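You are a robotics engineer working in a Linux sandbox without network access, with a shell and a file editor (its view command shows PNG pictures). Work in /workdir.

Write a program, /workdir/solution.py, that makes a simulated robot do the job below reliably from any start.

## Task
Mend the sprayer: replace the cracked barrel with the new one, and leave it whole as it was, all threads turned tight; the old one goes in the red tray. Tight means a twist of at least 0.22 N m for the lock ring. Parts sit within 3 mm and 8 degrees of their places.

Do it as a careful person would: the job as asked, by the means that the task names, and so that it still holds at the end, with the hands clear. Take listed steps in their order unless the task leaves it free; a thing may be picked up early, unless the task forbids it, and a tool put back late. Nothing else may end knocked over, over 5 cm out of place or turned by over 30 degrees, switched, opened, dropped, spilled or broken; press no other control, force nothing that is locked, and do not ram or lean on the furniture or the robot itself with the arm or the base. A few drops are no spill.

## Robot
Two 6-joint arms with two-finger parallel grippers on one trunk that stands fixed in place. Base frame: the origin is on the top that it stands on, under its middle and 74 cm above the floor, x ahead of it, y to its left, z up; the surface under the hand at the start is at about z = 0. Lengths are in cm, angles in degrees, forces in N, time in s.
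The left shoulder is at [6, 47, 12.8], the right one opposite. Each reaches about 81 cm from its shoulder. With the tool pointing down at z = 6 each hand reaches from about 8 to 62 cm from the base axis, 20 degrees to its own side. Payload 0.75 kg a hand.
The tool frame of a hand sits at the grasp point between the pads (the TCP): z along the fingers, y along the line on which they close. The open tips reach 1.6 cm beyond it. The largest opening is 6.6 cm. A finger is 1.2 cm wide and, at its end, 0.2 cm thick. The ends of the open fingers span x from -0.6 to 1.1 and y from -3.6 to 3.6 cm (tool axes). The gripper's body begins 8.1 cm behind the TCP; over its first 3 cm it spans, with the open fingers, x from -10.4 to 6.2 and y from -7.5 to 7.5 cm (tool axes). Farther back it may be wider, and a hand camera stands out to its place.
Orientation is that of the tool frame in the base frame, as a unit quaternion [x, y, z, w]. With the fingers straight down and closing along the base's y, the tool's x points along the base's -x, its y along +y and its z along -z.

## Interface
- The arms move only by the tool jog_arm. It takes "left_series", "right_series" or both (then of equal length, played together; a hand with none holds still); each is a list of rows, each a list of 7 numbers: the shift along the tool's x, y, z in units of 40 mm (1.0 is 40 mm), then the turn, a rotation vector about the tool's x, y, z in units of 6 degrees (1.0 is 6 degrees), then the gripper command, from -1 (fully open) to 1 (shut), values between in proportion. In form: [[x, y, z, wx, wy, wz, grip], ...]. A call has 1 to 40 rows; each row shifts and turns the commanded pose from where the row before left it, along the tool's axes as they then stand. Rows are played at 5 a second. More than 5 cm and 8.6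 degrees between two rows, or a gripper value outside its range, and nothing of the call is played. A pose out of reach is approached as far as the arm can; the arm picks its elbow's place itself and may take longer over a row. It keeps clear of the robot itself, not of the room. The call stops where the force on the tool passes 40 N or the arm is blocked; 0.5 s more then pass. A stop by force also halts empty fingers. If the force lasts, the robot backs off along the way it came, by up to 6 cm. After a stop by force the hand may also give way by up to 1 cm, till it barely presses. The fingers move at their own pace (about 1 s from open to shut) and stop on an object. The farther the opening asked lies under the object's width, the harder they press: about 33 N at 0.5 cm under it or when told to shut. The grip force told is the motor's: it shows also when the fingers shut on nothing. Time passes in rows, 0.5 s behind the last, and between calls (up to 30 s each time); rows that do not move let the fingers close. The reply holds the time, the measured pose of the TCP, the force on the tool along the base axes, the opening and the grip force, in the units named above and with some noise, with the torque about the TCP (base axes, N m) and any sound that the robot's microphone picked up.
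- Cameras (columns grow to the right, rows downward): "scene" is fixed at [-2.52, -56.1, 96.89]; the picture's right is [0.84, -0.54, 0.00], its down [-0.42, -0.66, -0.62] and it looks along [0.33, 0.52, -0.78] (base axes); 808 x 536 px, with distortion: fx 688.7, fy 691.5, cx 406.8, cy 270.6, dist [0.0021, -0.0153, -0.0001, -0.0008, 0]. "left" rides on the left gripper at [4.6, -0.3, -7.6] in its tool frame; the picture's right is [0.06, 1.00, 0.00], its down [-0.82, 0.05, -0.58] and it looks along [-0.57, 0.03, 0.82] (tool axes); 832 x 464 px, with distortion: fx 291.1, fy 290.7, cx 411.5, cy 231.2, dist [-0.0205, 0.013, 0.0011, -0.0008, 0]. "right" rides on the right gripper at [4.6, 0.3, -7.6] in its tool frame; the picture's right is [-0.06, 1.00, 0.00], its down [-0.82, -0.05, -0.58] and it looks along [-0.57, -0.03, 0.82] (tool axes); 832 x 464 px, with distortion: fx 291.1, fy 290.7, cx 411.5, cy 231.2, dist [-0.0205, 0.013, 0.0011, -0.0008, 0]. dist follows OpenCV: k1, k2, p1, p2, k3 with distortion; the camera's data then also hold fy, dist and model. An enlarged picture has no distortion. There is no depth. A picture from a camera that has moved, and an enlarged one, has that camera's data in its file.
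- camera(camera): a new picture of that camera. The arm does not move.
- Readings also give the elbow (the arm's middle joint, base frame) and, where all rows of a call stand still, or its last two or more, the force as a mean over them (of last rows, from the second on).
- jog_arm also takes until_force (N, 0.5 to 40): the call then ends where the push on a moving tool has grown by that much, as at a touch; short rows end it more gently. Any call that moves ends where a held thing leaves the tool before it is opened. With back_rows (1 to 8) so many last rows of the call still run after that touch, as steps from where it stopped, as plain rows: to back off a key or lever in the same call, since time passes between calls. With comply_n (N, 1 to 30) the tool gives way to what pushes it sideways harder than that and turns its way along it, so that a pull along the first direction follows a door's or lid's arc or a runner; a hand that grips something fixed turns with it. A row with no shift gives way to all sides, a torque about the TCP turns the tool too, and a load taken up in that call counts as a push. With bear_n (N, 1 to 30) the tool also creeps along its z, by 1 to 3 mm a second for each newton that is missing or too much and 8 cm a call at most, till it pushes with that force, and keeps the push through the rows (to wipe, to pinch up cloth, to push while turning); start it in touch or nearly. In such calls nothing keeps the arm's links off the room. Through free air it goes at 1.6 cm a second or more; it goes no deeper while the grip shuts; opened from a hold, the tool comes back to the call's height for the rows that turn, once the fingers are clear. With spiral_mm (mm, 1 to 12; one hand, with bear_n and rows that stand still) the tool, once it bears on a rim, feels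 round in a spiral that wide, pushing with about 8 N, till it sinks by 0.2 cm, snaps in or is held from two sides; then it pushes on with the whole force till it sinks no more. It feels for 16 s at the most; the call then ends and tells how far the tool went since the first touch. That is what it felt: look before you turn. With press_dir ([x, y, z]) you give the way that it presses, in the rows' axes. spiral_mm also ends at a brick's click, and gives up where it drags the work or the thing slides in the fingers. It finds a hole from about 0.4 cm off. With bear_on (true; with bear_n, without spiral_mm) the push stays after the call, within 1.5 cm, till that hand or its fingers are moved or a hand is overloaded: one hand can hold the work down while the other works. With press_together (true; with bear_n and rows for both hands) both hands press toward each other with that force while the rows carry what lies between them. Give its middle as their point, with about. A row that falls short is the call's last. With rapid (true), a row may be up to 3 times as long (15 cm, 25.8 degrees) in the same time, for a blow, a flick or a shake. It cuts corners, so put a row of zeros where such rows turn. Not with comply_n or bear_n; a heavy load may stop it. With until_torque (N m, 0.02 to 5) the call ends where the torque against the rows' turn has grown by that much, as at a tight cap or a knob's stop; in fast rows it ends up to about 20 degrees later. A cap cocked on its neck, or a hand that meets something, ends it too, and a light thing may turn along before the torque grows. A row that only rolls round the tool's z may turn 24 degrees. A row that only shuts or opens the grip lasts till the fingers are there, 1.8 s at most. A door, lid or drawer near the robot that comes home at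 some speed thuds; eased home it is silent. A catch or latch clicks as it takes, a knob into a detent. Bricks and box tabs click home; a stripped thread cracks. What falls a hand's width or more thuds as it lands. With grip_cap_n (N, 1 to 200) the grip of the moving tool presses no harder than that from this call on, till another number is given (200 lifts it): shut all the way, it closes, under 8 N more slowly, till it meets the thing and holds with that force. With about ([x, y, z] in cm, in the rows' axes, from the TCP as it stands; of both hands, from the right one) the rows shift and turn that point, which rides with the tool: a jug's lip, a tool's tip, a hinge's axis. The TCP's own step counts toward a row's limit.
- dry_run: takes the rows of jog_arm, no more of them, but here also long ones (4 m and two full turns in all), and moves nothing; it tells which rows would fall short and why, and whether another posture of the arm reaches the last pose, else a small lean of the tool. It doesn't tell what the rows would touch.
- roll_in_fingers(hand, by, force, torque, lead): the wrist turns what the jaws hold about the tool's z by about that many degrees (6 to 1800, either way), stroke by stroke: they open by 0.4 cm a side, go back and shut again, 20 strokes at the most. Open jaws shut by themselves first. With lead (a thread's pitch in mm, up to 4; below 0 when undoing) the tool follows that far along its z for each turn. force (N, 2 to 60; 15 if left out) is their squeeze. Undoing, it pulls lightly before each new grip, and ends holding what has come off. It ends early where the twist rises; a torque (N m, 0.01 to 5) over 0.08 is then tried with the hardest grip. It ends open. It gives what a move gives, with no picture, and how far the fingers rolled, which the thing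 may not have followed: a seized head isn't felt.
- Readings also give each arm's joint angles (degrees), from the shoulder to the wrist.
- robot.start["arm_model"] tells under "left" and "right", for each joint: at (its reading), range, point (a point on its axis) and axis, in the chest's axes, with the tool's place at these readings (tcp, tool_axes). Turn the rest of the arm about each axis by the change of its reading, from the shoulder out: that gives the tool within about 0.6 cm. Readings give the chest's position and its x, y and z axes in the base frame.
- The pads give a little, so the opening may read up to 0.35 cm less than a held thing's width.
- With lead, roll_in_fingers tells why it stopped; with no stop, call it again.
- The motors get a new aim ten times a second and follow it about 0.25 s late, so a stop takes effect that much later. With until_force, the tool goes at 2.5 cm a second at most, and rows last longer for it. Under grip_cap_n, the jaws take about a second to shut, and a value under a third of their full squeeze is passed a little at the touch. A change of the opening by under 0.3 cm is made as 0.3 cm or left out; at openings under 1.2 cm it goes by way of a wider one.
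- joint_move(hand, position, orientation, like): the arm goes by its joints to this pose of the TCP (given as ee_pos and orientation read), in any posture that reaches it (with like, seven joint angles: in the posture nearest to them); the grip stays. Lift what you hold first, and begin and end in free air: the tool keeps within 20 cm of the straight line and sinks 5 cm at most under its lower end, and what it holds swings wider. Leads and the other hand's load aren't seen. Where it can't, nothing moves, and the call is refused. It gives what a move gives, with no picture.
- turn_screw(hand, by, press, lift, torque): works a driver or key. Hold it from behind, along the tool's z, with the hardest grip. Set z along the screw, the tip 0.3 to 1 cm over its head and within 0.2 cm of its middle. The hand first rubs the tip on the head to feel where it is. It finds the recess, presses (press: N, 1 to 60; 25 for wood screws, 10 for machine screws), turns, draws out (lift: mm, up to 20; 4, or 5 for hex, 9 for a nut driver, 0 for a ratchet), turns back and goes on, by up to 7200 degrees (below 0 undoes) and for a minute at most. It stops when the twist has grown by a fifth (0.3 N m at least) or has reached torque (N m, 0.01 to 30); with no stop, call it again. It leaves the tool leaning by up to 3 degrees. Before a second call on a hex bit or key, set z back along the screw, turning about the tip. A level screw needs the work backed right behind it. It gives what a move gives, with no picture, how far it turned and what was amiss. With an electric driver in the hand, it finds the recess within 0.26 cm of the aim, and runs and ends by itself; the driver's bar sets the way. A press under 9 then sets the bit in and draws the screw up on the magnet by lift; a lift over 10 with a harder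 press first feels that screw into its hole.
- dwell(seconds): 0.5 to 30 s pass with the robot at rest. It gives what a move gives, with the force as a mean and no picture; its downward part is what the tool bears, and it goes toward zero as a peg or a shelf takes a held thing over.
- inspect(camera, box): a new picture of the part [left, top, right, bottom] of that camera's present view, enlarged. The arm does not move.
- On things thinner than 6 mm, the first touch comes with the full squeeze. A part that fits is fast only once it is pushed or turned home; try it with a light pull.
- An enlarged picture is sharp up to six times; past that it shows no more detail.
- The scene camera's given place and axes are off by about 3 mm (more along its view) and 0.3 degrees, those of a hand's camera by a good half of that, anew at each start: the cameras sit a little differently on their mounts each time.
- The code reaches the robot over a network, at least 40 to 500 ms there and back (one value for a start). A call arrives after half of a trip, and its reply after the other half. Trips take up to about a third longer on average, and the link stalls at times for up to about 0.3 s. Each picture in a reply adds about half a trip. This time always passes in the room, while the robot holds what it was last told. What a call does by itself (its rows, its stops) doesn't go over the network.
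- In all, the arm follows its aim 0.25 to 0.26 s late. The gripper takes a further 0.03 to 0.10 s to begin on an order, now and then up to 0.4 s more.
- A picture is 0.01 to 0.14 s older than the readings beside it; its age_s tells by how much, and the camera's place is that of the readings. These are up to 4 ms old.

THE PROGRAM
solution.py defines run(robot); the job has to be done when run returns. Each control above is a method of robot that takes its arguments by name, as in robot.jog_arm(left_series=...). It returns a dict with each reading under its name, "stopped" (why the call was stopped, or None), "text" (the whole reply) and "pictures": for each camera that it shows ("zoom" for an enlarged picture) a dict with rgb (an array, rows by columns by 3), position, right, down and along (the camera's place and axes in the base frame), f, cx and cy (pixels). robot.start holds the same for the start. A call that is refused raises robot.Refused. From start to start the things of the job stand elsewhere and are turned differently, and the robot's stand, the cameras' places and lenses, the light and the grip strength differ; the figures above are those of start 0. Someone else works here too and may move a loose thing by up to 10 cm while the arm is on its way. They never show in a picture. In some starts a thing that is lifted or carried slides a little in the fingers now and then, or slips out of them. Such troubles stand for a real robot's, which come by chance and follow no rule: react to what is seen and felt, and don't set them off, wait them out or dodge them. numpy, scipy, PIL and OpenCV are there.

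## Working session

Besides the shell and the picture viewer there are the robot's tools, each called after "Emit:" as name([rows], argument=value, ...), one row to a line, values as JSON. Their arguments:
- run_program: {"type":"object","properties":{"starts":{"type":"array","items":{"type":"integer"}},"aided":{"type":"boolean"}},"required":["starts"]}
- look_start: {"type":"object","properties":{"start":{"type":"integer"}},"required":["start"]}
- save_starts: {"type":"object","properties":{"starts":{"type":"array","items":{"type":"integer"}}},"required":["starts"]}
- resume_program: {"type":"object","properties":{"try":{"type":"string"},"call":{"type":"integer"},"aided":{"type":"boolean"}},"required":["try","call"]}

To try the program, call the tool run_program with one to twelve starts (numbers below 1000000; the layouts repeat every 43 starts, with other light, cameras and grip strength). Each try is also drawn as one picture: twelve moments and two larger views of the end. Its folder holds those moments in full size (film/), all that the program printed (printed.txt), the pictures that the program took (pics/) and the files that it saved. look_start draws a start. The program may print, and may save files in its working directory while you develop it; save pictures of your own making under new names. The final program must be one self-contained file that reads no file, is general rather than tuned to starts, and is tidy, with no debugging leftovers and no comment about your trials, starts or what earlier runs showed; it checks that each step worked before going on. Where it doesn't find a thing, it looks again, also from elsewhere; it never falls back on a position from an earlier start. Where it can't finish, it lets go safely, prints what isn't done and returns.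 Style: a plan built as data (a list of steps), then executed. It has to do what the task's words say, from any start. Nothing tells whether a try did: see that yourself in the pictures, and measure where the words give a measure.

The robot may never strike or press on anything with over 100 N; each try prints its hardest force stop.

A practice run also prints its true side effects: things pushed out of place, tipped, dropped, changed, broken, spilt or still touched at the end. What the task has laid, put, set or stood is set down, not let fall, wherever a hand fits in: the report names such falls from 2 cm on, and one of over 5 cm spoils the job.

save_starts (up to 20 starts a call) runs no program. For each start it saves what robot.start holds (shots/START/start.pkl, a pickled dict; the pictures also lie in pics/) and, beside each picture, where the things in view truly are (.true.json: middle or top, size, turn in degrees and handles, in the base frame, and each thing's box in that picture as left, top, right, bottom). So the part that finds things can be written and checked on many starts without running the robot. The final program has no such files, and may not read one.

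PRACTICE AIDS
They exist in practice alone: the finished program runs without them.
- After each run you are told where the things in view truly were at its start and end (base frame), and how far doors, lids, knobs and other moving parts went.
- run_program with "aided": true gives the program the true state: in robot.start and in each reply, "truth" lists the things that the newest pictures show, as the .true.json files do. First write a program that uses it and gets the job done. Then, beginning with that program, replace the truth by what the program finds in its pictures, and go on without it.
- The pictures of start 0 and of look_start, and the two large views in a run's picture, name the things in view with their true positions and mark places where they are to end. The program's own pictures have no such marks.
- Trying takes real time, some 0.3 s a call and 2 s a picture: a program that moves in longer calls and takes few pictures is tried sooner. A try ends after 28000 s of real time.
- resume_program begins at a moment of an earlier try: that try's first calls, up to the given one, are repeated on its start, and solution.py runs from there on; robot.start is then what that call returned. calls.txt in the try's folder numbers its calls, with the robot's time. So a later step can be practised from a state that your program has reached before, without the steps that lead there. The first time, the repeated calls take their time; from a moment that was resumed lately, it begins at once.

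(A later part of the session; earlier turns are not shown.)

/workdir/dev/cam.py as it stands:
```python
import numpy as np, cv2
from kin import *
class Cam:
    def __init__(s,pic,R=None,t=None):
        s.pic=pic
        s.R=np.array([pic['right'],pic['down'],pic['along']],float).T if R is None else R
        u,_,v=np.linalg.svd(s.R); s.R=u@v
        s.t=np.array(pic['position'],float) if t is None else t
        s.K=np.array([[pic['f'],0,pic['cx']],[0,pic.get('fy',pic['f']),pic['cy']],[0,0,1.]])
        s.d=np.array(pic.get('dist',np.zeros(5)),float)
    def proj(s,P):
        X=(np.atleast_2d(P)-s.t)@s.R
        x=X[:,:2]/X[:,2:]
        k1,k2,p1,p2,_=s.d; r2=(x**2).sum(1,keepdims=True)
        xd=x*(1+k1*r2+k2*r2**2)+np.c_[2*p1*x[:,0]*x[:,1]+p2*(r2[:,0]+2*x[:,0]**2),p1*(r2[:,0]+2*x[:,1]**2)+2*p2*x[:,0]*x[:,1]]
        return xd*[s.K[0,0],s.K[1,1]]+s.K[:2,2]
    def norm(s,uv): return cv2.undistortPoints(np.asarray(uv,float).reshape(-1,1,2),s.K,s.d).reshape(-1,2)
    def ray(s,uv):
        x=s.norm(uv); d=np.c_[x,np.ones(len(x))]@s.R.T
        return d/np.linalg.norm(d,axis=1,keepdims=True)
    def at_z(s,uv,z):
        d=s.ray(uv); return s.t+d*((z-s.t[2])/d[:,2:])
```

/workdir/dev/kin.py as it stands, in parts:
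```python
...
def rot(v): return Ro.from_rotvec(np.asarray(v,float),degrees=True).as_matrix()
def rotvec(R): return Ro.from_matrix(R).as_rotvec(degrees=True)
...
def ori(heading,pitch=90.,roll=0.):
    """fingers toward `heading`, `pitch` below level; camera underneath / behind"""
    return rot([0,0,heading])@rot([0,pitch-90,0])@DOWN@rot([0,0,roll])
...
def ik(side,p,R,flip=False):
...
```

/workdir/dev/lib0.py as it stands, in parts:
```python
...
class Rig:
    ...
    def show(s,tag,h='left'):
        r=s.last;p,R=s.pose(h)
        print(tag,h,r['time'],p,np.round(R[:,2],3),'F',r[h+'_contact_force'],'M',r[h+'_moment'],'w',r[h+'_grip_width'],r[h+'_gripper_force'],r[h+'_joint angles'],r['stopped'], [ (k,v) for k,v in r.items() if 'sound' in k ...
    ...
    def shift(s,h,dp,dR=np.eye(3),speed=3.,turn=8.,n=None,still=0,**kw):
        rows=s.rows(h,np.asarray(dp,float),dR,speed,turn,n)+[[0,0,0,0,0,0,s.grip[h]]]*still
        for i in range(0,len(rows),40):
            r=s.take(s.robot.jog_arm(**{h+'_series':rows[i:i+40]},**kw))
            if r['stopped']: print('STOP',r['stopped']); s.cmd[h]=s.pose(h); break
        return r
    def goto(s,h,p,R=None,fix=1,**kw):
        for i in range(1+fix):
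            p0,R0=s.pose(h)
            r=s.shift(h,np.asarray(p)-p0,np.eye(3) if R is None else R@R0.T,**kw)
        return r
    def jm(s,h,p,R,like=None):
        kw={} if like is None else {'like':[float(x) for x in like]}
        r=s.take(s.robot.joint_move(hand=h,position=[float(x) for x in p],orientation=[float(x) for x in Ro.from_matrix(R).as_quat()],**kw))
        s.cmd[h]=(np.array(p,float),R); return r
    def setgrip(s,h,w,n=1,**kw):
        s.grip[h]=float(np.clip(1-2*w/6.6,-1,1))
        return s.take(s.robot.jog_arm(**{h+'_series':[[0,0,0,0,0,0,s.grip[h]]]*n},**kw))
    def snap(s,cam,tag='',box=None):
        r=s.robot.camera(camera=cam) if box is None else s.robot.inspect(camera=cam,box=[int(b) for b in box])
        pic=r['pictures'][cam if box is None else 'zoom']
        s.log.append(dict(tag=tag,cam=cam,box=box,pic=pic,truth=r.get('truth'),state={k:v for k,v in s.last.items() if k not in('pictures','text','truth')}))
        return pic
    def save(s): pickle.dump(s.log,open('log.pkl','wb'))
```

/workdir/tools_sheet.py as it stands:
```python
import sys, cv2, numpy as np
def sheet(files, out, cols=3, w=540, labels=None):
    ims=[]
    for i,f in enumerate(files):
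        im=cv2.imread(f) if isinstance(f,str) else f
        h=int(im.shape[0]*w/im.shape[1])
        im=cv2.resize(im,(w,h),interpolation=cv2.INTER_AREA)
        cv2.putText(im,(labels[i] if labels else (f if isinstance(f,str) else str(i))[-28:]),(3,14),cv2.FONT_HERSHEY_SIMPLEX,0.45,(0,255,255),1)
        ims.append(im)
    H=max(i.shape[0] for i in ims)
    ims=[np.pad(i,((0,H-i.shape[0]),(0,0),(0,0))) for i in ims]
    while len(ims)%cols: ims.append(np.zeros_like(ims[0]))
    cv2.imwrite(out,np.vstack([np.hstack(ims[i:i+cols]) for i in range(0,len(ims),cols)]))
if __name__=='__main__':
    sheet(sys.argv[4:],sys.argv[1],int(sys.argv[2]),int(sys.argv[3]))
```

View /workdir/tmp/a.png

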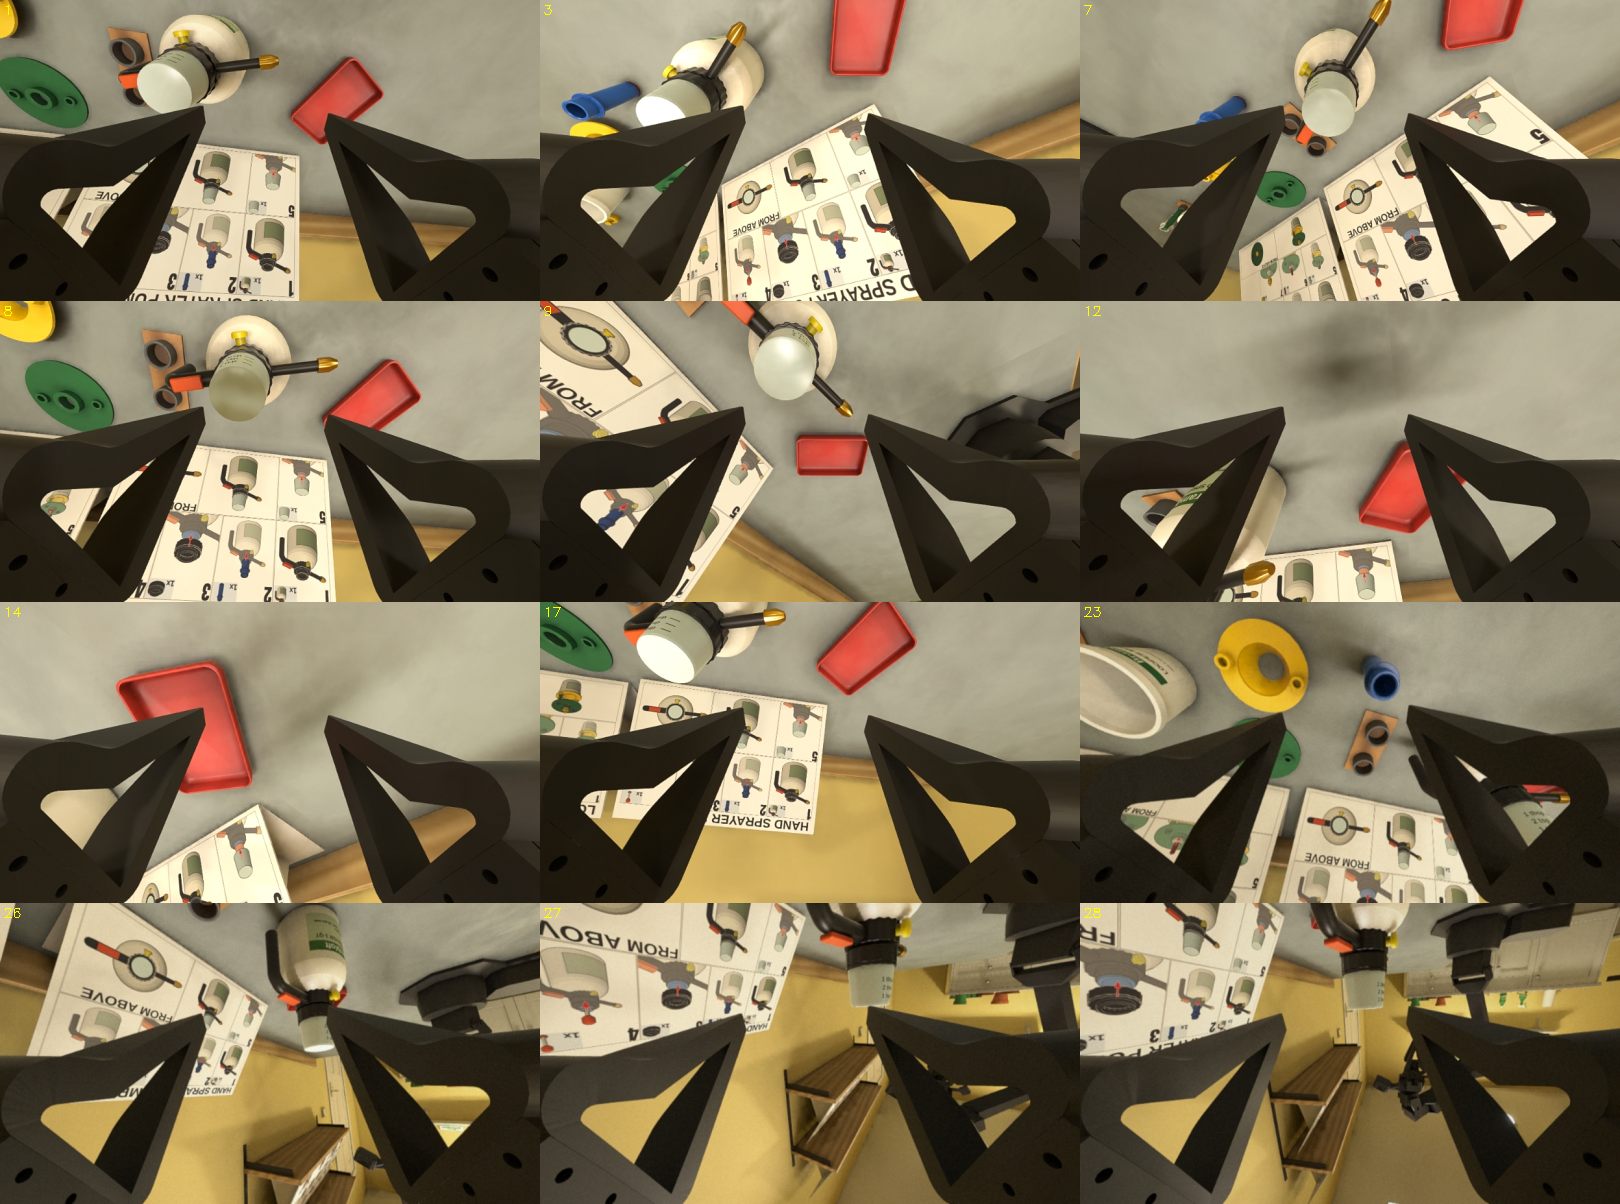

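```bash
cd /workdir; cat > dev/leaf.py <<'EOF'
import sys,pickle,json; sys.path.insert(0,'/workdir/dev')
import numpy as np, cv2
from cam import *
from scipy.optimize import least_squares
np.set_printoptions(precision=2,suppress=True,linewidth=170)
def boxfit(cam,things):
    """scene camera correction from the true boxes of round things"""
    a=np.linspace(0,2*np.pi,60); c=np.c_[np.cos(a),np.sin(a),0*a]
    shapes={'barrel':[(1.4,-5.3),(1.95,3.2),(1.5,5.3)],'dosing cup':[(2.5,-2.05),(2.05,2.05)],'lock ring':[(2.75,-1.3),(2.75,1.3)]}
    pass
L=pickle.load(open('/workdir/runs/004_start0/log.pkl','rb'))
for i in (31,32,33,36): cv2.imwrite(f'/workdir/tmp/z{i}.png',L[i]['pic']['rgb'][:,:,::-1])
c=Cam(L[31]['pic'])
for uv,z in (([478,48],26.5),([650,190],26.5),([407,189],0),([543,338],0)): print(c.at_z([uv],z))
EOF
python3 dev/leaf.py; python3 tools_sheet.py tmp/a.png 2 808 tmp/z31.png tmp/z32.png tmp/z33.png tmp/z36.png
```

```text
[[64.56 25.6  26.5 ]]
[[ 64.79 -15.72  26.5 ]]
[[49.83 25.6   0.  ]]
[[ 50.18 -15.86   0.  ]]
```

View /workdir/tmp/a.png

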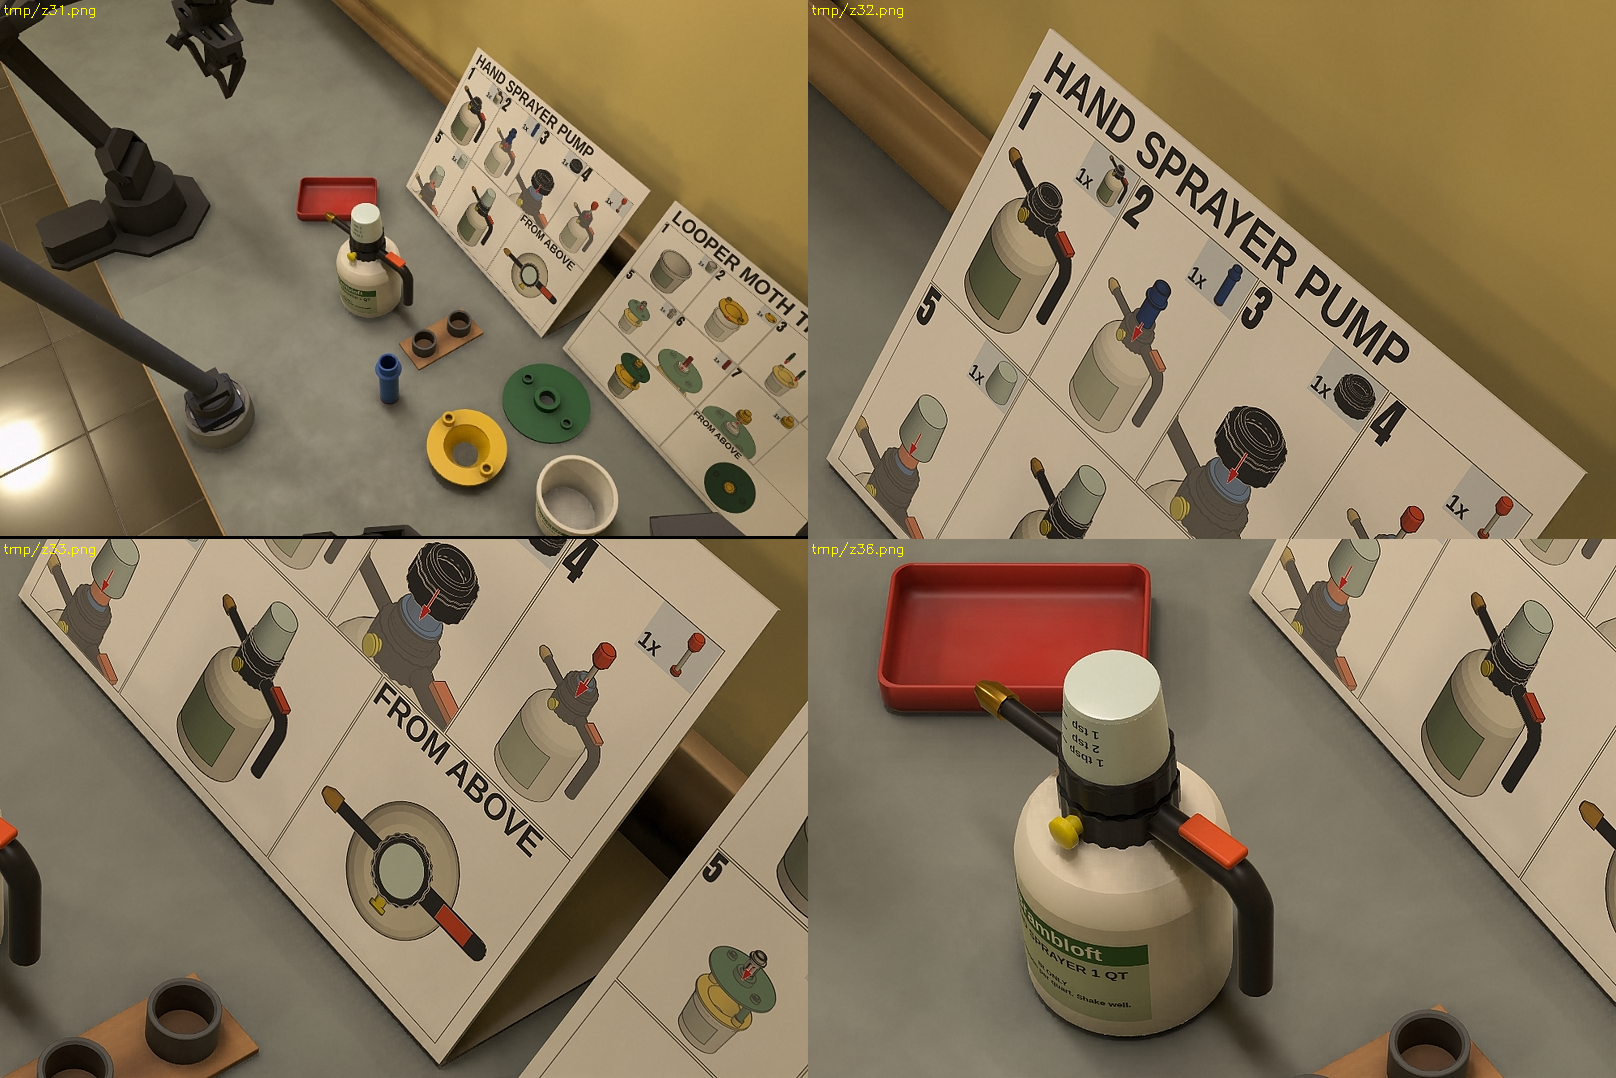

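```bash
cd /workdir; cat > dev/leaf.py <<'EOF'
import sys,pickle,json; sys.path.insert(0,'/workdir/dev')
import numpy as np, cv2
from cam import *
from scipy.optimize import least_squares
np.set_printoptions(precision=2,suppress=True,linewidth=170)
L=pickle.load(open('/workdir/runs/004_start0/log.pkl','rb'))
def plane(x):
    x0,y0,z0,yaw,tilt=x
    R=rot([0,0,yaw]); u=R@[0,-1,0]; v=R@[np.cos(np.radians(tilt)),0,np.sin(np.radians(tilt))]
    return np.array([x0,y0,z0])-21*u,u,v
def sc(i,x):
    c=Cam(L[i]['pic']); return Cam(L[i]['pic'],rot(x[5:8])@c.R,c.t+x[8:11])
def res(x):
    o,u,v=plane(x[:5]); TL,TR,BL,BR=o+29.7*v,o+29.7*v+42*u,o,o+42*u
    r=[sc(32,x).proj([TL,TR,BL])-[[241.5,28.5],[779,472],[18.5,459]],sc(33,x).proj([TR,BL,BR])-[[779,69],[18.5,59],[440,522]],
       (sc(36,x).proj([[31.4,7.8,20.6],[37.3,30,2.4]])-[[304,146],[206.5,86]])/2,
       (sc(31,x).proj([[23.5,-10.9,10.6],[34.4,-40,8.5]])-[[388,361],[576.5,494]])]
    return np.r_[np.vstack(r).ravel(),x[5:8]/.3,x[8:11]/.4,(x[1]-5.3+.17)/.05,(x[3]+1)/.4,(x[0]-50.5)/.2]
x=least_squares(res,[50.4,5.3,.5,-1,60,0,0,0,0,0,0]).x; print(x,res(x))
o,u,v=plane(x[:5]); S=20
gx,gy=np.meshgrid(np.arange(42*S)/S,np.arange(int(29.7*S))/S)
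G=o+gx.reshape(-1,1)*u+gy.reshape(-1,1)*v
def rect(c):
    uv=c.proj(G).reshape(*gx.shape,2).astype(np.float32)
    z=((G-c.t)@c.R[:,2]).reshape(gx.shape); uv[z<3]=-100
    g=cv2.cvtColor(c.pic['rgb'],cv2.COLOR_RGB2GRAY)
    return cv2.remap(g,uv[...,0],uv[...,1],cv2.INTER_CUBIC),uv
a,_=rect(sc(32,x)); b,uvb=rect(sc(33,x)); ref=np.where(uvb[...,1]>5,b,a); cv2.imwrite('/workdir/tmp/ref.png',ref[::-1])
sift=cv2.SIFT_create(); rk,rd=sift.detectAndCompute(cv2.GaussianBlur(ref,(0,0),1.2),None)
def locate(pic,c=None):
    c=c or Cam(pic)
    for it in range(3):
        im,uv=rect(c); k,d=sift.detectAndCompute(im,None)
        if len(k)<10: return None,0,0
        m=[p[0] for p in cv2.BFMatcher().knnMatch(d,rd,k=2) if p[0].distance<.8*p[1].distance]
        if len(m)<8: return None,0,0
        A=np.array([k[q.queryIdx].pt for q in m]); B=np.array([rk[q.trainIdx].pt for q in m])
        H,inl=cv2.findHomography(A,B,cv2.RANSAC,4); inl=inl.ravel()>0
        px=c.proj(o+A[inl,:1]/S*u+A[inl,1:]/S*v); P=o+B[inl,:1]/S*u+B[inl,1:]/S*v
        f=lambda y:(Cam(pic,rot(y[:3])@c.R,c.t+y[3:]).proj(P)-px).ravel()
        s=least_squares(f,np.zeros(6),loss='soft_l1',f_scale=.3); y=s.x; c=Cam(pic,rot(y[:3])@c.R,c.t+y[3:])
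    return c,inl.sum(),np.median(abs(f(y)))
if __name__=='__main__':
  out={}
  for i,e in enumerate(L):
    if e['cam']=='scene': continue
    c0=Cam(e['pic']); c,n,err=locate(e['pic'])
    if c is None: continue
    h=e['cam']; p=np.array(e['state'][h+'_ee_pos']); R=Ro.from_quat(e['state'][h+'_orientation']).as_matrix()
    D=c.R@c0.R.T; pt=c.t+D@(p-c0.t); out[i]=(c.R,c.t)
    print(i,h[0],n,'%.2f'%err,'dTCP',pt-p,'rot',rotvec(D),'tool',R.T@rotvec(D),R.T@(pt-p),np.array(e['state'][h+'_joint angles'])[[0,1,3,4,5,6]].round())
  pickle.dump((out,x),open('/workdir/tmp/poses004.pkl','wb'))
EOF
python3 dev/leaf.py
```

```text
[50.37  5.15  1.21 -0.51 59.53  0.55 -0.17 -0.3   0.09 -0.41 -0.35] [-0.35  1.88 -0.21 -0.11 -0.39 -1.02  0.    0.62 -0.39 -3.3   1.54  1.4  -0.86 -0.32  0.7   1.06 -0.48  0.74  0.32 -1.42  1.84 -0.56 -1.01  0.23 -1.02 -0.87  0.32  1.23
 -0.63]
0 l 228 0.18 dTCP [0.07 0.27 0.78] rot [-0.12  0.51  3.65] tool [ 0.12  0.52 -3.65] [-0.07  0.27 -0.78] [ 51.  -0.  77.   0. 104.  51.]
1 l 205 0.20 dTCP [-0.09  0.19  0.72] rot [-0.11  0.35  3.68] tool [ 0.1   0.35 -3.68] [ 0.09  0.19 -0.72] [ 52.   8.  70.  -0. 102.  52.]
2 l 185 0.19 dTCP [-0.12  0.04  0.61] rot [-0.01  0.27  3.93] tool [ 0.03  0.26 -3.93] [ 0.12  0.04 -0.61] [ 42.  10.  67.   0. 103.  41.]
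3 l 353 0.16 dTCP [0.17 0.15 0.74] rot [-0.06  0.69  3.72] tool [ 0.49  0.49 -3.72] [-0.03  0.22 -0.74] [ 42.  10.  67.  -0. 103.   2.]
4 l 73 0.18 dTCP [-0.26 -0.1   0.79] rot [0.04 0.24 3.92] tool [-0.19  0.19 -3.91] [ 0.26  0.1  -0.79] [ 42.  10.  67.   0. 103.  82.]
5 l 180 0.20 dTCP [-0.08  0.07  0.65] rot [-0.03  0.32  3.83] tool [ 0.06  0.34 -3.82] [ 0.09  0.07 -0.65] [ 42.  10.  67.   0. 103.  42.]
6 l 208 0.20 dTCP [0.19 0.08 0.69] rot [0.03 0.57 3.79] tool [ 0.55  0.12 -3.79] [ 0.05  0.2  -0.69] [ 42.  10.  67.   0. 103. -38.]
7 l 235 0.14 dTCP [0.15 0.04 0.96] rot [0.19 0.87 3.87] tool [ 0.55  0.72 -3.87] [-0.07  0.15 -0.96] [ 56.  20.  54.  -0. 106.   6.]
8 l 225 0.22 dTCP [-0.17 -0.07  0.68] rot [0.13 0.24 4.11] tool [-0.12  0.24 -4.11] [ 0.18 -0.07 -0.68] [ 56.  20.  55.   0. 105.  56.]
9 l 112 0.25 dTCP [-0.38  0.02  0.64] rot [-0.22 -0.11  3.79] tool [ 0.22  0.11 -3.79] [ 0.23  0.31 -0.64] [ 56.  20.  55.   0. 106. 106.]
10 l 186 0.16 dTCP [-0.01  0.19  0.74] rot [-0.13  0.5   3.64] tool [ 0.12  0.47 -3.64] [ 0.    0.18 -0.74] [47.  2. 80.  0. 98. 47.]
11 l 122 0.14 dTCP [0.3  0.26 1.1 ] rot [-0.11  0.88  3.56] tool [ 0.1   0.87 -3.56] [-0.3   0.26 -1.1 ] [ 58. -18. 101.   0.  98.  58.]
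12 l 43 0.22 dTCP [ 0.19 -0.05  2.35] rot [0.25 2.7  3.76] tool [ 0.7   2.63 -3.76] [-0.2   0.02 -2.35] [ 58. -14. 127.  -0.  68.  37.]
13 l 34 0.14 dTCP [ 0.16 -0.03  2.1 ] rot [0.3  2.43 3.82] tool [ 0.99  2.26 -3.8 ] [-0.14  0.06 -2.1 ] [ 37. -27. 137.   0.  70.   7.]
14 l 47 0.22 dTCP [ 0.11 -0.19  0.88] rot [0.22 0.97 3.78] tool [ 0.57  0.78 -3.79] [-0.22 -0.04 -0.88] [ 12.  -2. 114.   0.  68. -38.]
15 l 175 0.17 dTCP [ 0.22 -0.1   0.75] rot [0.17 0.82 3.77] tool [ 0.53  0.65 -3.77] [-0.21  0.1  -0.75] [ 12.  -6.  92.  -0.  93. -38.]
16 l 220 0.18 dTCP [0.04 0.23 0.77] rot [-0.14  0.49  3.63] tool [ 0.14  0.5  -3.63] [-0.04  0.24 -0.77] [ 51.   0.  76.  -0. 104.  51.]
17 l 268 0.21 dTCP [0.06 0.21 0.85] rot [-1.54  0.72  3.57] tool [ 0.21  0.71 -3.88] [-0.35  0.2  -0.78] [ 61.  -9.  88. -17.  90.  60.]
18 l 310 0.15 dTCP [0.22 0.18 0.91] rot [-1.1   1.67  3.56] tool [ 0.58  0.58 -4.01] [-0.36  0.28 -0.84] [64. -9. 89. -8. 82. 23.]
19 l 221 0.18 dTCP [0.04 0.22 0.79] rot [-0.11  0.51  3.68] tool [ 0.12  0.49 -3.68] [-0.04  0.21 -0.79] [ 51.  -0.  76.   0. 104.  51.]
20 l 139 0.14 dTCP [0.33 0.16 1.28] rot [0.08 1.17 3.75] tool [-0.09  1.18 -3.75] [-0.33  0.17 -1.28] [ 37. -27.  98.  -0. 109.  37.]
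21 r 38 0.15 dTCP [-0.25 -0.21  0.94] rot [1.02 1.45 0.53] tool [-1.02  1.45 -0.53] [ 0.25 -0.21 -0.94] [ 16. -20. 100.  -0.  99.  16.]
22 r 119 0.15 dTCP [-0.04 -0.21  0.37] rot [0.94 1.13 0.81] tool [-1.27  0.75 -0.81] [ 0.11 -0.19 -0.37] [42. -6. 93. -0. 93. 23.]
23 r 124 0.15 dTCP [-0.04 -0.4   0.31] rot [0.74 0.99 0.89] tool [-1.04  0.67 -0.89] [ 0.17 -0.36 -0.31] [61.  2. 90. -0. 88. 41.]
24 r 148 0.14 dTCP [-0.12 -0.33  0.31] rot [0.97 0.85 0.93] tool [-1.21  0.47 -0.93] [ 0.23 -0.27 -0.31] [47. 16. 70.  0. 94. 27.]
25 r 119 0.12 dTCP [-0.01 -0.25  0.25] rot [1.05 0.97 0.88] tool [-1.32  0.55 -0.89] [ 0.1  -0.24 -0.25] [42. -6. 93. -0. 94. 22.]
26 r 159 0.18 dTCP [-0.   -0.54  0.56] rot [0.38 0.86 0.63] tool [-1.12  0.1   0.18] [-0.04 -0.27 -0.73] [ 56. -15. 114.   4.  38.  -6.]
27 r 166 0.17 dTCP [ 0.23 -0.64  0.43] rot [ 0.17  0.36 -0.15] tool [-0.    0.03  0.42] [-0.25 -0.52 -0.56] [ 57. -10. 129. -15.  -9.  14.]
28 r 117 0.16 dTCP [ 0.6  -0.59  0.65] rot [ 0.75 -0.16 -0.34] tool [ 0.32 -0.77  0.1 ] [-0.44 -0.69 -0.67] [ 45.  -6. 125. -82. -33.  68.]
29 r 218 0.18 dTCP [ 0.09 -0.53  0.5 ] rot [0.17 0.99 0.45] tool [-0.7   0.65  0.55] [-0.37 -0.46 -0.43] [ 70.  -6. 126.  78. -29. -65.]
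```

```bash
cd /workdir; cat > dev/t1.py <<'EOF'
import sys,pickle; sys.path.insert(0,'/workdir/dev')
from cam import *
np.set_printoptions(precision=2,suppress=True,linewidth=170)
L=pickle.load(open('/workdir/runs/004_start0/log.pkl','rb'))
P,x=pickle.load(open('/workdir/tmp/poses004.pkl','rb'))
def sc(pic):
    c=Cam(pic); return Cam(pic,rot(x[5:8])@c.R,c.t+x[8:11])
import json
j=json.load(open('/workdir/runs/002_start0/pics/006_zoom.json')); c=sc(j)
O=np.array([31.4,7.8,0]); Rs=rot([0,0,-76])
def onplane(c,uv):
    d=c.ray([uv])[0]@Rs; t=(c.t-O)@Rs
    return t-d*t[1]/d[1]
for n,uv in dict(hb=(550,437),hl=(531,400),hr=(570,400),bend=(548,325),trig0=(474,247),trig1=(532,288),root=(446,248),noz=(232,95),noz2=(268,116),cuptop=(386,89)).items(): print(n,onplane(c,uv))
EOF
python3 dev/t1.py
```

```text
hb [8.88 0.   5.72]
hl [7.79 0.   7.34]
hr [10.01  0.    9.35]
bend [ 8.78  0.   13.23]
trig0 [ 4.71  0.   14.79]
trig1 [ 7.92  0.   14.85]
root [ 3.08  0.   13.41]
noz [-9.83 -0.   13.21]
noz2 [-7.53  0.   13.57]
cuptop [ 0.1   0.   20.68]
```

```bash
cd /workdir; cat > solution.py <<'EOF'
import sys; sys.path.insert(0,'/workdir/dev')
from lib0 import *
def tr(g,cam='scene',tag='',box=None):
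    g.snap(cam,tag,box)
    print('  TRUTH',tag,[(t['name'],t.get('centre'),t['yaw'],t.get('tilt'),t['size']) for t in g.log[-1]['truth'] if not any(w in t['name'] for w in('trap','leaf','lure','scrap','tray'))])
def run(robot):
    g=Rig(robot)
    O=np.array([31.4,7.8,0]); yaw=-76
    H=O+rot([0,0,yaw])@[8.95,0,9.5]
    R=ori(100,15)
    pre=H-R[:,2]*6+[0,0,14]
    g.jm('right',pre,R,ik('right',pre,R)); g.show('pre','right')
    g.setgrip('right',5)
    g.goto('right',H-R[:,2]*6,R); g.show('pre2','right'); tr(g,'right','pre')
    g.goto('right',H+R[:,2]*.3+[0,0,-.3],R,speed=1.5); g.show('at','right'); tr(g,'right','at')
    r=g.setgrip('right',0); print(r['text']); tr(g,'right','gripped'); tr(g,'scene','gripped')
    g.shift('right',[0,0,3],speed=.7,still=3); g.show('lift','right'); tr(g,'scene','lifted')
    g.shift('right',[0,0,-3],speed=.7,still=3); g.show('down','right'); tr(g,'scene','down')
    g.shift('right',[-4,6,0],rot([0,0,-20]),speed=.7,turn=2,still=3); g.show('slid','right'); tr(g,'scene','slid'); tr(g,'right','slid')
    g.save()
EOF
```

```text
(no output)
```

Emit:
run_program(starts=[0], aided=true)

```text
start 0: the program ran to its end; ended at 28 s after 18 calls; force stops 0; side effects: hs tank is still touched; picture: runs/005_start0/film.png
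truly, at the start (base frame, cm): hand sprayer middle [31.4, 7.7, 7.9], turned -76.0 degrees; barrel middle [23.5, -10.9, 5.3], turned 38.0 degrees; dosing cup middle [31.4, 7.8, 18.5], turned -76.0 degrees; lock ring middle [31.4, 7.8, 15.9], turned -76.0 degrees; scrap top [37.3, 30.0, 0.4], turned -123.0 degrees; trap bucket middle [34.4, -40.0, 4.3], turned -90.0 degrees; lure basket middle [28.9, -57.5, 2.2], turned -90.0 degrees; red tray middle [37.3, 30.0, 1.2], turned -123.0 degrees; trap funnel middle [27.9, -25.0, 2.2], turned -90.0 degrees; leaflet middle [61.5, -40.0, 13.3], turned -90.0 degrees; trap roof middle [43.4, -25.0, 0.9], turned -90.0 degrees; leaflet middle [60.1, 5.3, 13.3], turned -91.0 degrees
truly, at the end (base frame, cm): hand sprayer middle [31.6, 13.8, 7.9], turned -94.0 degrees; barrel middle [23.5, -10.9, 5.3], turned 38.0 degrees; dosing cup middle [31.6, 13.9, 18.5], turned -94.0 degrees; lock ring middle [31.6, 13.9, 15.9], turned -94.0 degrees; scrap top [37.3, 30.0, 0.4], turned -123.0 degrees; red tray middle [37.3, 30.0, 1.2], turned -123.0 degrees; leaflet middle [60.1, 5.3, 13.3], turned -91.0 degrees; trap funnel middle [27.9, -25.0, 2.2], turned -90.0 degrees; trap roof middle [43.4, -25.0, 0.9], turned -90.0 degrees
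ct_force: [-7.2, -6.8, 2.5]
right_mean force: [-5.57, -4.64, 2.13]
right_moment: [-0.05, 0.01, -0.17]
right_grip_width: 1.39
right_gripper_force: 32.8
right_joint angles: [41.7, 30.6, 0.0, 104.9, 101.7, 57.4, -134.3]
right_elbow: [21.2, -33.5, 35.6]
right joints allow a turn about the tool's z of: [310.0, -40.0]
chest position: [-0.01, -0.01, 12.82]
chest axes: [[1.0, 0.0, 0.0], [0.0, 1.0, 0.0], [0.0, 0.0, 1.0]]
  TRUTH gripped [('hand sprayer', [31.5, 7.7, 7.9], -74.0, 0, [19.7, 10.6, 15.8]), ('barrel', [23.5, -10.9, 5.3], 38.0, 0, [3.9, 3.9, 10.6]), ('dosing cup', [31.5, 7.8, 18.5], -74.0, 0, [5.0, 5.0, 4.1]), ('lock ring', [31.5, 7.8, 15.9], -74.0, 0, [5.5, 5.5, 2.6])]
  TRUTH gripped [('hand sprayer', [31.5, 7.7, 7.9], -74.0, 0, [19.7, 10.6, 15.8]), ('barrel', [23.5, -10.9, 5.3], 38.0, 0, [3.9, 3.9, 10.6]), ('dosing cup', [31.5, 7.8, 18.5], -74.0, 0, [5.0, 5.0, 4.1]), ('lock ring', [31.5, 7.8, 15.9], -74.0, 0, [5.5, 5.5, 2.6])]
lift right 18.3 [33.44 -0.64 10.09] [-0.178  0.942 -0.283] F [1.8, 0.8, -10.9] M [0.11, 0.1, 0.13] w 1.39 33.5 [41.6, 28.6, 0.0, 104.6, 99.1, 56.5, -129.8] None []
  TRUTH lifted [('hand sprayer', [31.4, 7.4, 8.3], -74.0, 5, [19.7, 10.6, 15.8]), ('barrel', [23.5, -10.9, 5.3], 38.0, 0, [3.9, 3.9, 10.6]), ('dosing cup', [31.4, 8.5, 18.9], -74.0, 5, [5.0, 5.0, 4.1]), ('lock ring', [31.4, 8.3, 16.2], -74.0, 5, [5.5, 5.5, 2.6])]
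down right 21.6 [33.81 -0.47  9.3 ] [-0.166  0.952 -0.258] F [-1.9, -2.5, 4.1] M [-0.13, -0.03, -0.09] w 1.37 33.2 [41.5, 30.4, 0.0, 104.6, 101.9, 57.2, -134.3] None []
  TRUTH down [('hand sprayer', [31.8, 7.7, 8.0], -74.0, 1, [19.7, 10.6, 15.8]), ('barrel', [23.5, -10.9, 5.3], 38.0, 0, [3.9, 3.9, 10.6]), ('dosing cup', [31.7, 8.0, 18.6], -74.0, 1, [5.0, 5.0, 4.1]), ('lock ring', [31.7, 8.0, 16.0], -74.0, 1, [5.5, 5.5, 2.6])]
slid right 26.3 [30.45  5.37  8.98] [ 0.179  0.949 -0.259] F [3.7, 2.1, 0.6] M [0.37, -0.05, 0.21] w 1.37 33.5 [58.0, 28.0, 0.0, 110.0, 144.6, 37.4, -156.5] None []
  TRUTH slid [('hand sprayer', [31.6, 13.8, 7.9], -94.0, 0, [19.7, 10.6, 15.8]), ('barrel', [23.5, -10.9, 5.3], 38.0, 0, [3.9, 3.9, 10.6]), ('dosing cup', [31.6, 13.9, 18.5], -94.0, 0, [5.0, 5.0, 4.1]), ('lock ring', [31.6, 14.0, 15.9], -94.0, 0, [5.5, 5.5, 2.6])]
  TRUTH slid [('hand sprayer', [31.6, 13.8, 7.9], -94.0, 0, [19.7, 10.6, 15.8]), ('barrel', [23.5, -10.9, 5.3], 38.0, 0, [3.9, 3.9, 10.6]), ('dosing cup', [31.6, 13.9, 18.5], -94.0, 0, [5.0, 5.0, 4.1]), ('lock ring', [31.6, 14.0, 15.9], -94.0, 0, [5.5, 5.5, 2.6])]
```

```bash
cd /workdir; cat > dev/show.py <<'EOF'
import sys,pickle,glob; sys.path.insert(0,'/workdir')
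from tools_sheet import sheet
d=sorted(glob.glob('/workdir/runs/*'))[-1] if sys.argv[1]=='last' else glob.glob('/workdir/runs/'+sys.argv[1]+'*')[0]
L=pickle.load(open(d+'/log.pkl','rb'))
cols,w=int(sys.argv[2]),int(sys.argv[3])
idx=[int(a) for a in sys.argv[4:]] or range(len(L))
sheet([L[i]['pic']['rgb'][:,:,::-1].copy() for i in idx],'/workdir/tmp/a.png',cols,w,[f"{i} {L[i]['cam']} {L[i]['tag']}" for i in idx])
EOF
d=$(ls -d runs/* | tail -1); grep -v '^left_\|^chest' $d/printed.txt | cut -c1-400; python3 dev/show.py last 3 540
```

```text
pre right 2.6 [34.5  -6.73 24.61] [-0.171  0.946 -0.274] F [-1.0, -1.5, 2.4] M [-0.08, 0.04, 0.29] w 6.59 0.2 [33.8, 9.2, 0.0, 103.1, 83.0, 62.7, -106.9] None []
pre2 right 7.4 [34.6  -6.6  11.09] [-0.163  0.952 -0.259] F [1.2, 0.0, 2.9] M [-0.22, -0.12, -0.02] w 5.0 0.0 [33.9, 23.7, 0.0, 112.3, 96.8, 62.5, -134.6] None []
  TRUTH pre [('hand sprayer', [31.4, 7.7, 7.9], -76.0, 0, [19.7, 10.6, 15.8]), ('barrel', [23.5, -10.9, 5.3], 38.0, 0, [3.9, 3.9, 10.6]), ('dosing cup', [31.4, 7.8, 18.5], -76.0, 0, [5.0, 5.0, 4.1]), ('lock ring', [31.4, 7.8, 15.9], -76.0, 0, [5.5, 5.5, 2.6])]
at right 11.5 [33.42 -0.47  9.09] [-0.174  0.95  -0.257] F [-4.3, -4.6, 1.2] M [0.28, 0.17, 0.14] w 5.0 0.2 [41.7, 30.5, 0.0, 105.0, 102.2, 57.6, -134.7] None []
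  TRUTH at [('hand sprayer', [31.4, 7.7, 7.9], -76.0, 0, [19.7, 10.6, 15.8]), ('barrel', [23.5, -10.9, 5.3], 38.0, 0, [3.9, 3.9, 10.6]), ('dosing cup', [31.4, 7.8, 18.5], -76.0, 0, [5.0, 5.0, 4.1]), ('lock ring', [31.4, 7.8, 15.9], -76.0, 0, [5.5, 5.5, 2.6])]
time: 14.1
right_ee_pos: [33.47, -0.5, 8.98]
right_orientation: [0.61, -0.51, -0.467, -0.387]
right_contact_force: [-7.2, -6.8, 2.5]
right_mean force: [-5.57, -4.64, 2.13]
right_moment: [-0.05, 0.01, -0.17]
right_grip_width: 1.39
right_gripper_force: 32.8
right_joint angles: [41.7, 30.6, 0.0, 104.9, 101.7, 57.4, -134.3]
right_elbow: [21.2, -33.5, 35.6]
right joints allow a turn about the tool's z of: [310.0, -40.0]
  TRUTH gripped [('hand sprayer', [31.5, 7.7, 7.9], -74.0, 0, [19.7, 10.6, 15.8]), ('barrel', [23.5, -10.9, 5.3], 38.0, 0, [3.9, 3.9, 10.6]), ('dosing cup', [31.5, 7.8, 18.5], -74.0, 0, [5.0, 5.0, 4.1]), ('lock ring', [31.5, 7.8, 15.9], -74.0, 0, [5.5, 5.5, 2.6])]
  TRUTH gripped [('hand sprayer', [31.5, 7.7, 7.9], -74.0, 0, [19.7, 10.6, 15.8]), ('barrel', [23.5, -10.9, 5.3], 38.0, 0, [3.9, 3.9, 10.6]), ('dosing cup', [31.5, 7.8, 18.5], -74.0, 0, [5.0, 5.0, 4.1]), ('lock ring', [31.5, 7.8, 15.9], -74.0, 0, [5.5, 5.5, 2.6])]
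lift right 18.3 [33.44 -0.64 10.09] [-0.178  0.942 -0.283] F [1.8, 0.8, -10.9] M [0.11, 0.1, 0.13] w 1.39 33.5 [41.6, 28.6, 0.0, 104.6, 99.1, 56.5, -129.8] None []
  TRUTH lifted [('hand sprayer', [31.4, 7.4, 8.3], -74.0, 5, [19.7, 10.6, 15.8]), ('barrel', [23.5, -10.9, 5.3], 38.0, 0, [3.9, 3.9, 10.6]), ('dosing cup', [31.4, 8.5, 18.9], -74.0, 5, [5.0, 5.0, 4.1]), ('lock ring', [31.4, 8.3, 16.2], -74.0, 5, [5.5, 5.5, 2.6])]
down right 21.6 [33.81 -0.47  9.3 ] [-0.166  0.952 -0.258] F [-1.9, -2.5, 4.1] M [-0.13, -0.03, -0.09] w 1.37 33.2 [41.5, 30.4, 0.0, 104.6, 101.9, 57.2, -134.3] None []
  TRUTH down [('hand sprayer', [31.8, 7.7, 8.0], -74.0, 1, [19.7, 10.6, 15.8]), ('barrel', [23.5, -10.9, 5.3], 38.0, 0, [3.9, 3.9, 10.6]), ('dosing cup', [31.7, 8.0, 18.6], -74.0, 1, [5.0, 5.0, 4.1]), ('lock ring', [31.7, 8.0, 16.0], -74.0, 1, [5.5, 5.5, 2.6])]
slid right 26.3 [30.45  5.37  8.98] [ 0.179  0.949 -0.259] F [3.7, 2.1, 0.6] M [0.37, -0.05, 0.21] w 1.37 33.5 [58.0, 28.0, 0.0, 110.0, 144.6, 37.4, -156.5] None []
  TRUTH slid [('hand sprayer', [31.6, 13.8, 7.9], -94.0, 0, [19.7, 10.6, 15.8]), ('barrel', [23.5, -10.9, 5.3], 38.0, 0, [3.9, 3.9, 10.6]), ('dosing cup', [31.6, 13.9, 18.5], -94.0, 0, [5.0, 5.0, 4.1]), ('lock ring', [31.6, 14.0, 15.9], -94.0, 0, [5.5, 5.5, 2.6])]
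  TRUTH slid [('hand sprayer', [31.6, 13.8, 7.9], -94.0, 0, [19.7, 10.6, 15.8]), ('barrel', [23.5, -10.9, 5.3], 38.0, 0, [3.9, 3.9, 10.6]), ('dosing cup', [31.6, 13.9, 18.5], -94.0, 0, [5.0, 5.0, 4.1]), ('lock ring', [31.6, 14.0, 15.9], -94.0, 0, [5.5, 5.5, 2.6])]
```

View /workdir/tmp/a.png

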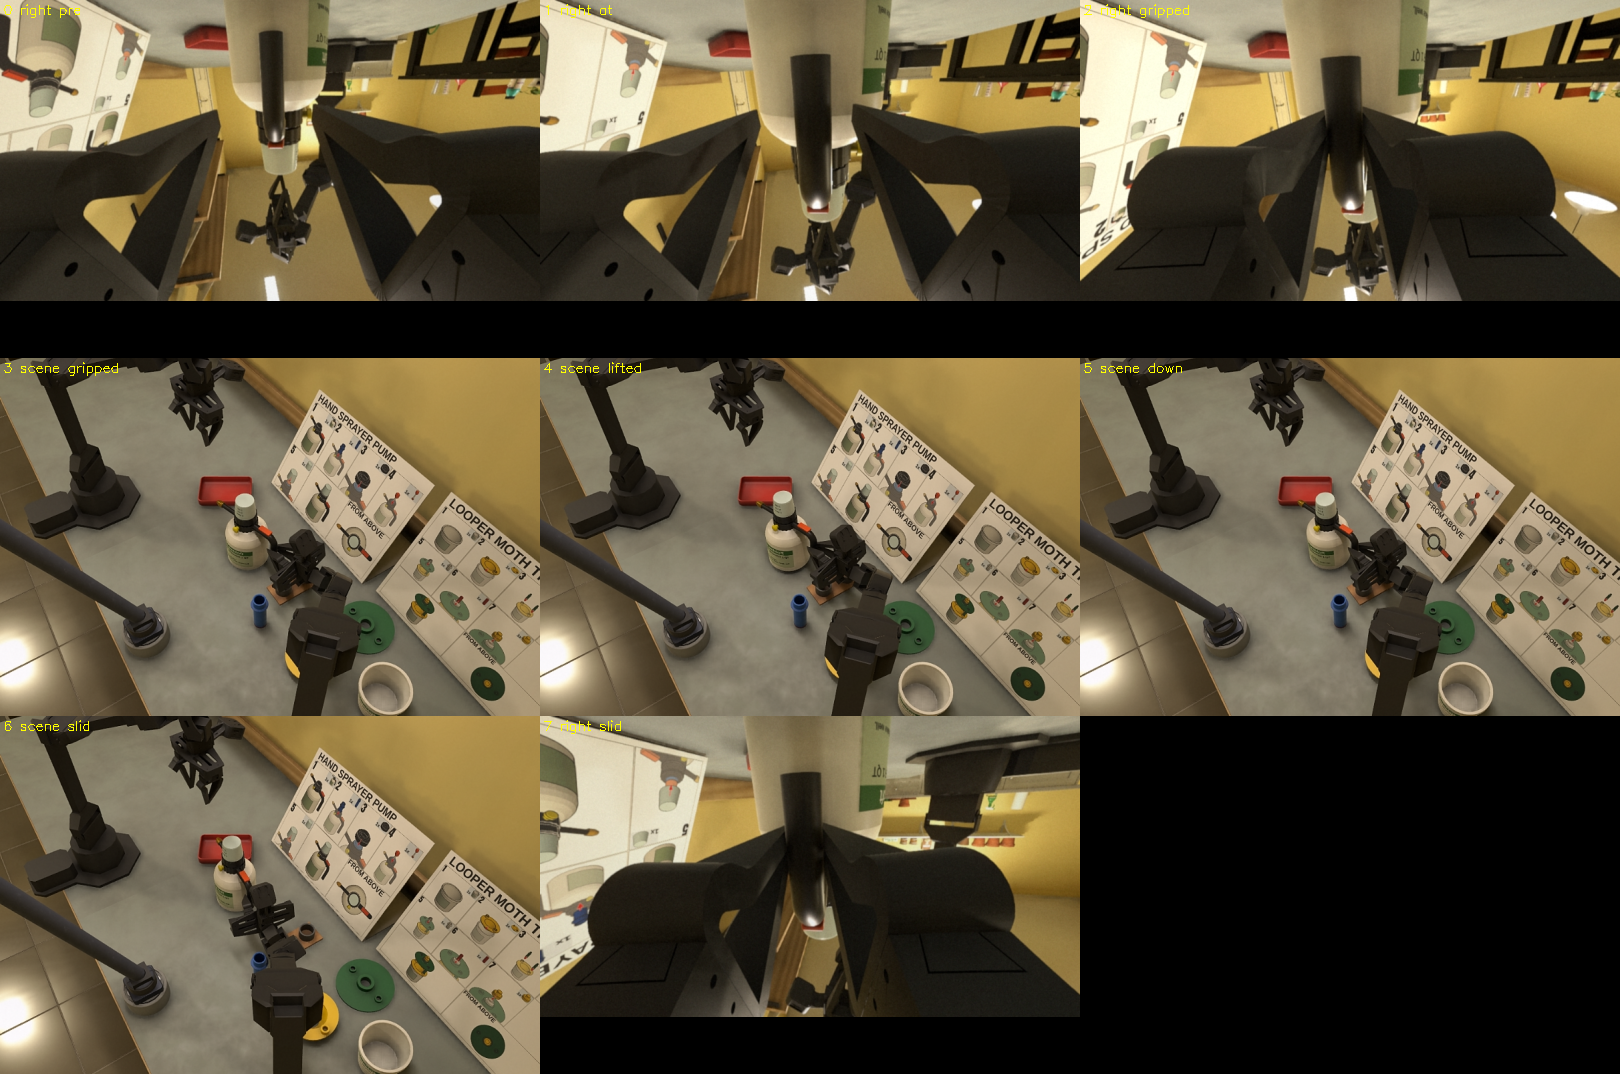

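```bash
cd /workdir; cat >> dev/lib0.py <<'EOF'
def tr(g,cam='scene',tag='',box=None,quiet=False):
    g.snap(cam,tag,box)
    T=[t for t in g.log[-1]['truth'] or [] if not any(w in t['name'] for w in('trap','leaf','lure','scrap','tray'))]
    if not quiet: print('  TRUTH',tag,[(t['name'],t.get('centre'),t['yaw'],t.get('tilt')) for t in T])
    return {t['name']:t for t in T}
from cam import Cam
def zs(g,P,r,tag,quiet=False):
    c=Cam(g.scene); u=c.proj(P)[0]; d=r*c.K[0,0]/np.linalg.norm(np.array(P)-c.t)
    return tr(g,'scene',tag,[max(0,u[0]-1.5*d),max(0,u[1]-d),min(808,u[0]+1.5*d),min(536,u[1]+d)],quiet)
def short(r,h='left'):
    print('   |',' | '.join(l for l in r['text'].split('\n') if not l.startswith(('chest','right_' if h=='left' else 'left_')) and 'elbow' not in l and 'orientation' not in l and 'joint' not in l))
EOF
cat > solution.py <<'EOF'
import sys; sys.path.insert(0,'/workdir/dev')
from lib0 import *
def run(robot):
    robot.start.update(robot.dwell(seconds=.5))
    g=Rig(robot); g.scene=g.snap('scene')
    O=np.array([31.6,13.95,0]); E=np.array([0,0,1.])
    R=ori(0)
    g.goto('left',O+29*E,R); g.show('above'); tr(g,'left','above'); tr(g,'left','abovez',[260,0,560,200],True)
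    g.goto('left',O+24*E,R); tr(g,'left','above2',quiet=True)
    g.goto('left',O+19.0*E,R,speed=1); g.show('at'); tr(g,'left','at'); zs(g,O+17*E,7,'at')
    short(g.setgrip('left',0,grip_cap_n=10)); tr(g,'left','gripped')
    for i in range(8):
        short(g.shift('left',.6*E,n=2,still=2))
    zs(g,O+19*E,7,'lifted'); tr(g,'left','lifted')
    g.goto('left',O+28*E,R); tr(g,'left','up'); T=zs(g,O+19*E,7,'up'); print(T)
    g.goto('left',[18,28,28],R); g.goto('left',[18,28,5],R); tr(g,'left','low')
    for i in range(7):
        short(g.shift('left',-.5*E,n=2,still=2))
    tr(g,'left','set')
    short(g.setgrip('left',6.6)); g.shift('left',8*E); tr(g,'left','left it')
    g.goto('left',[18,28,29],R);g.goto('left',O+29*E,R); print(tr(g,'left','above')); tr(g,'left','abovez',[310,20,510,150],True)
    zs(g,O+17*E,5,'open')
    g.save()
EOF
```

```text
(no output)
```

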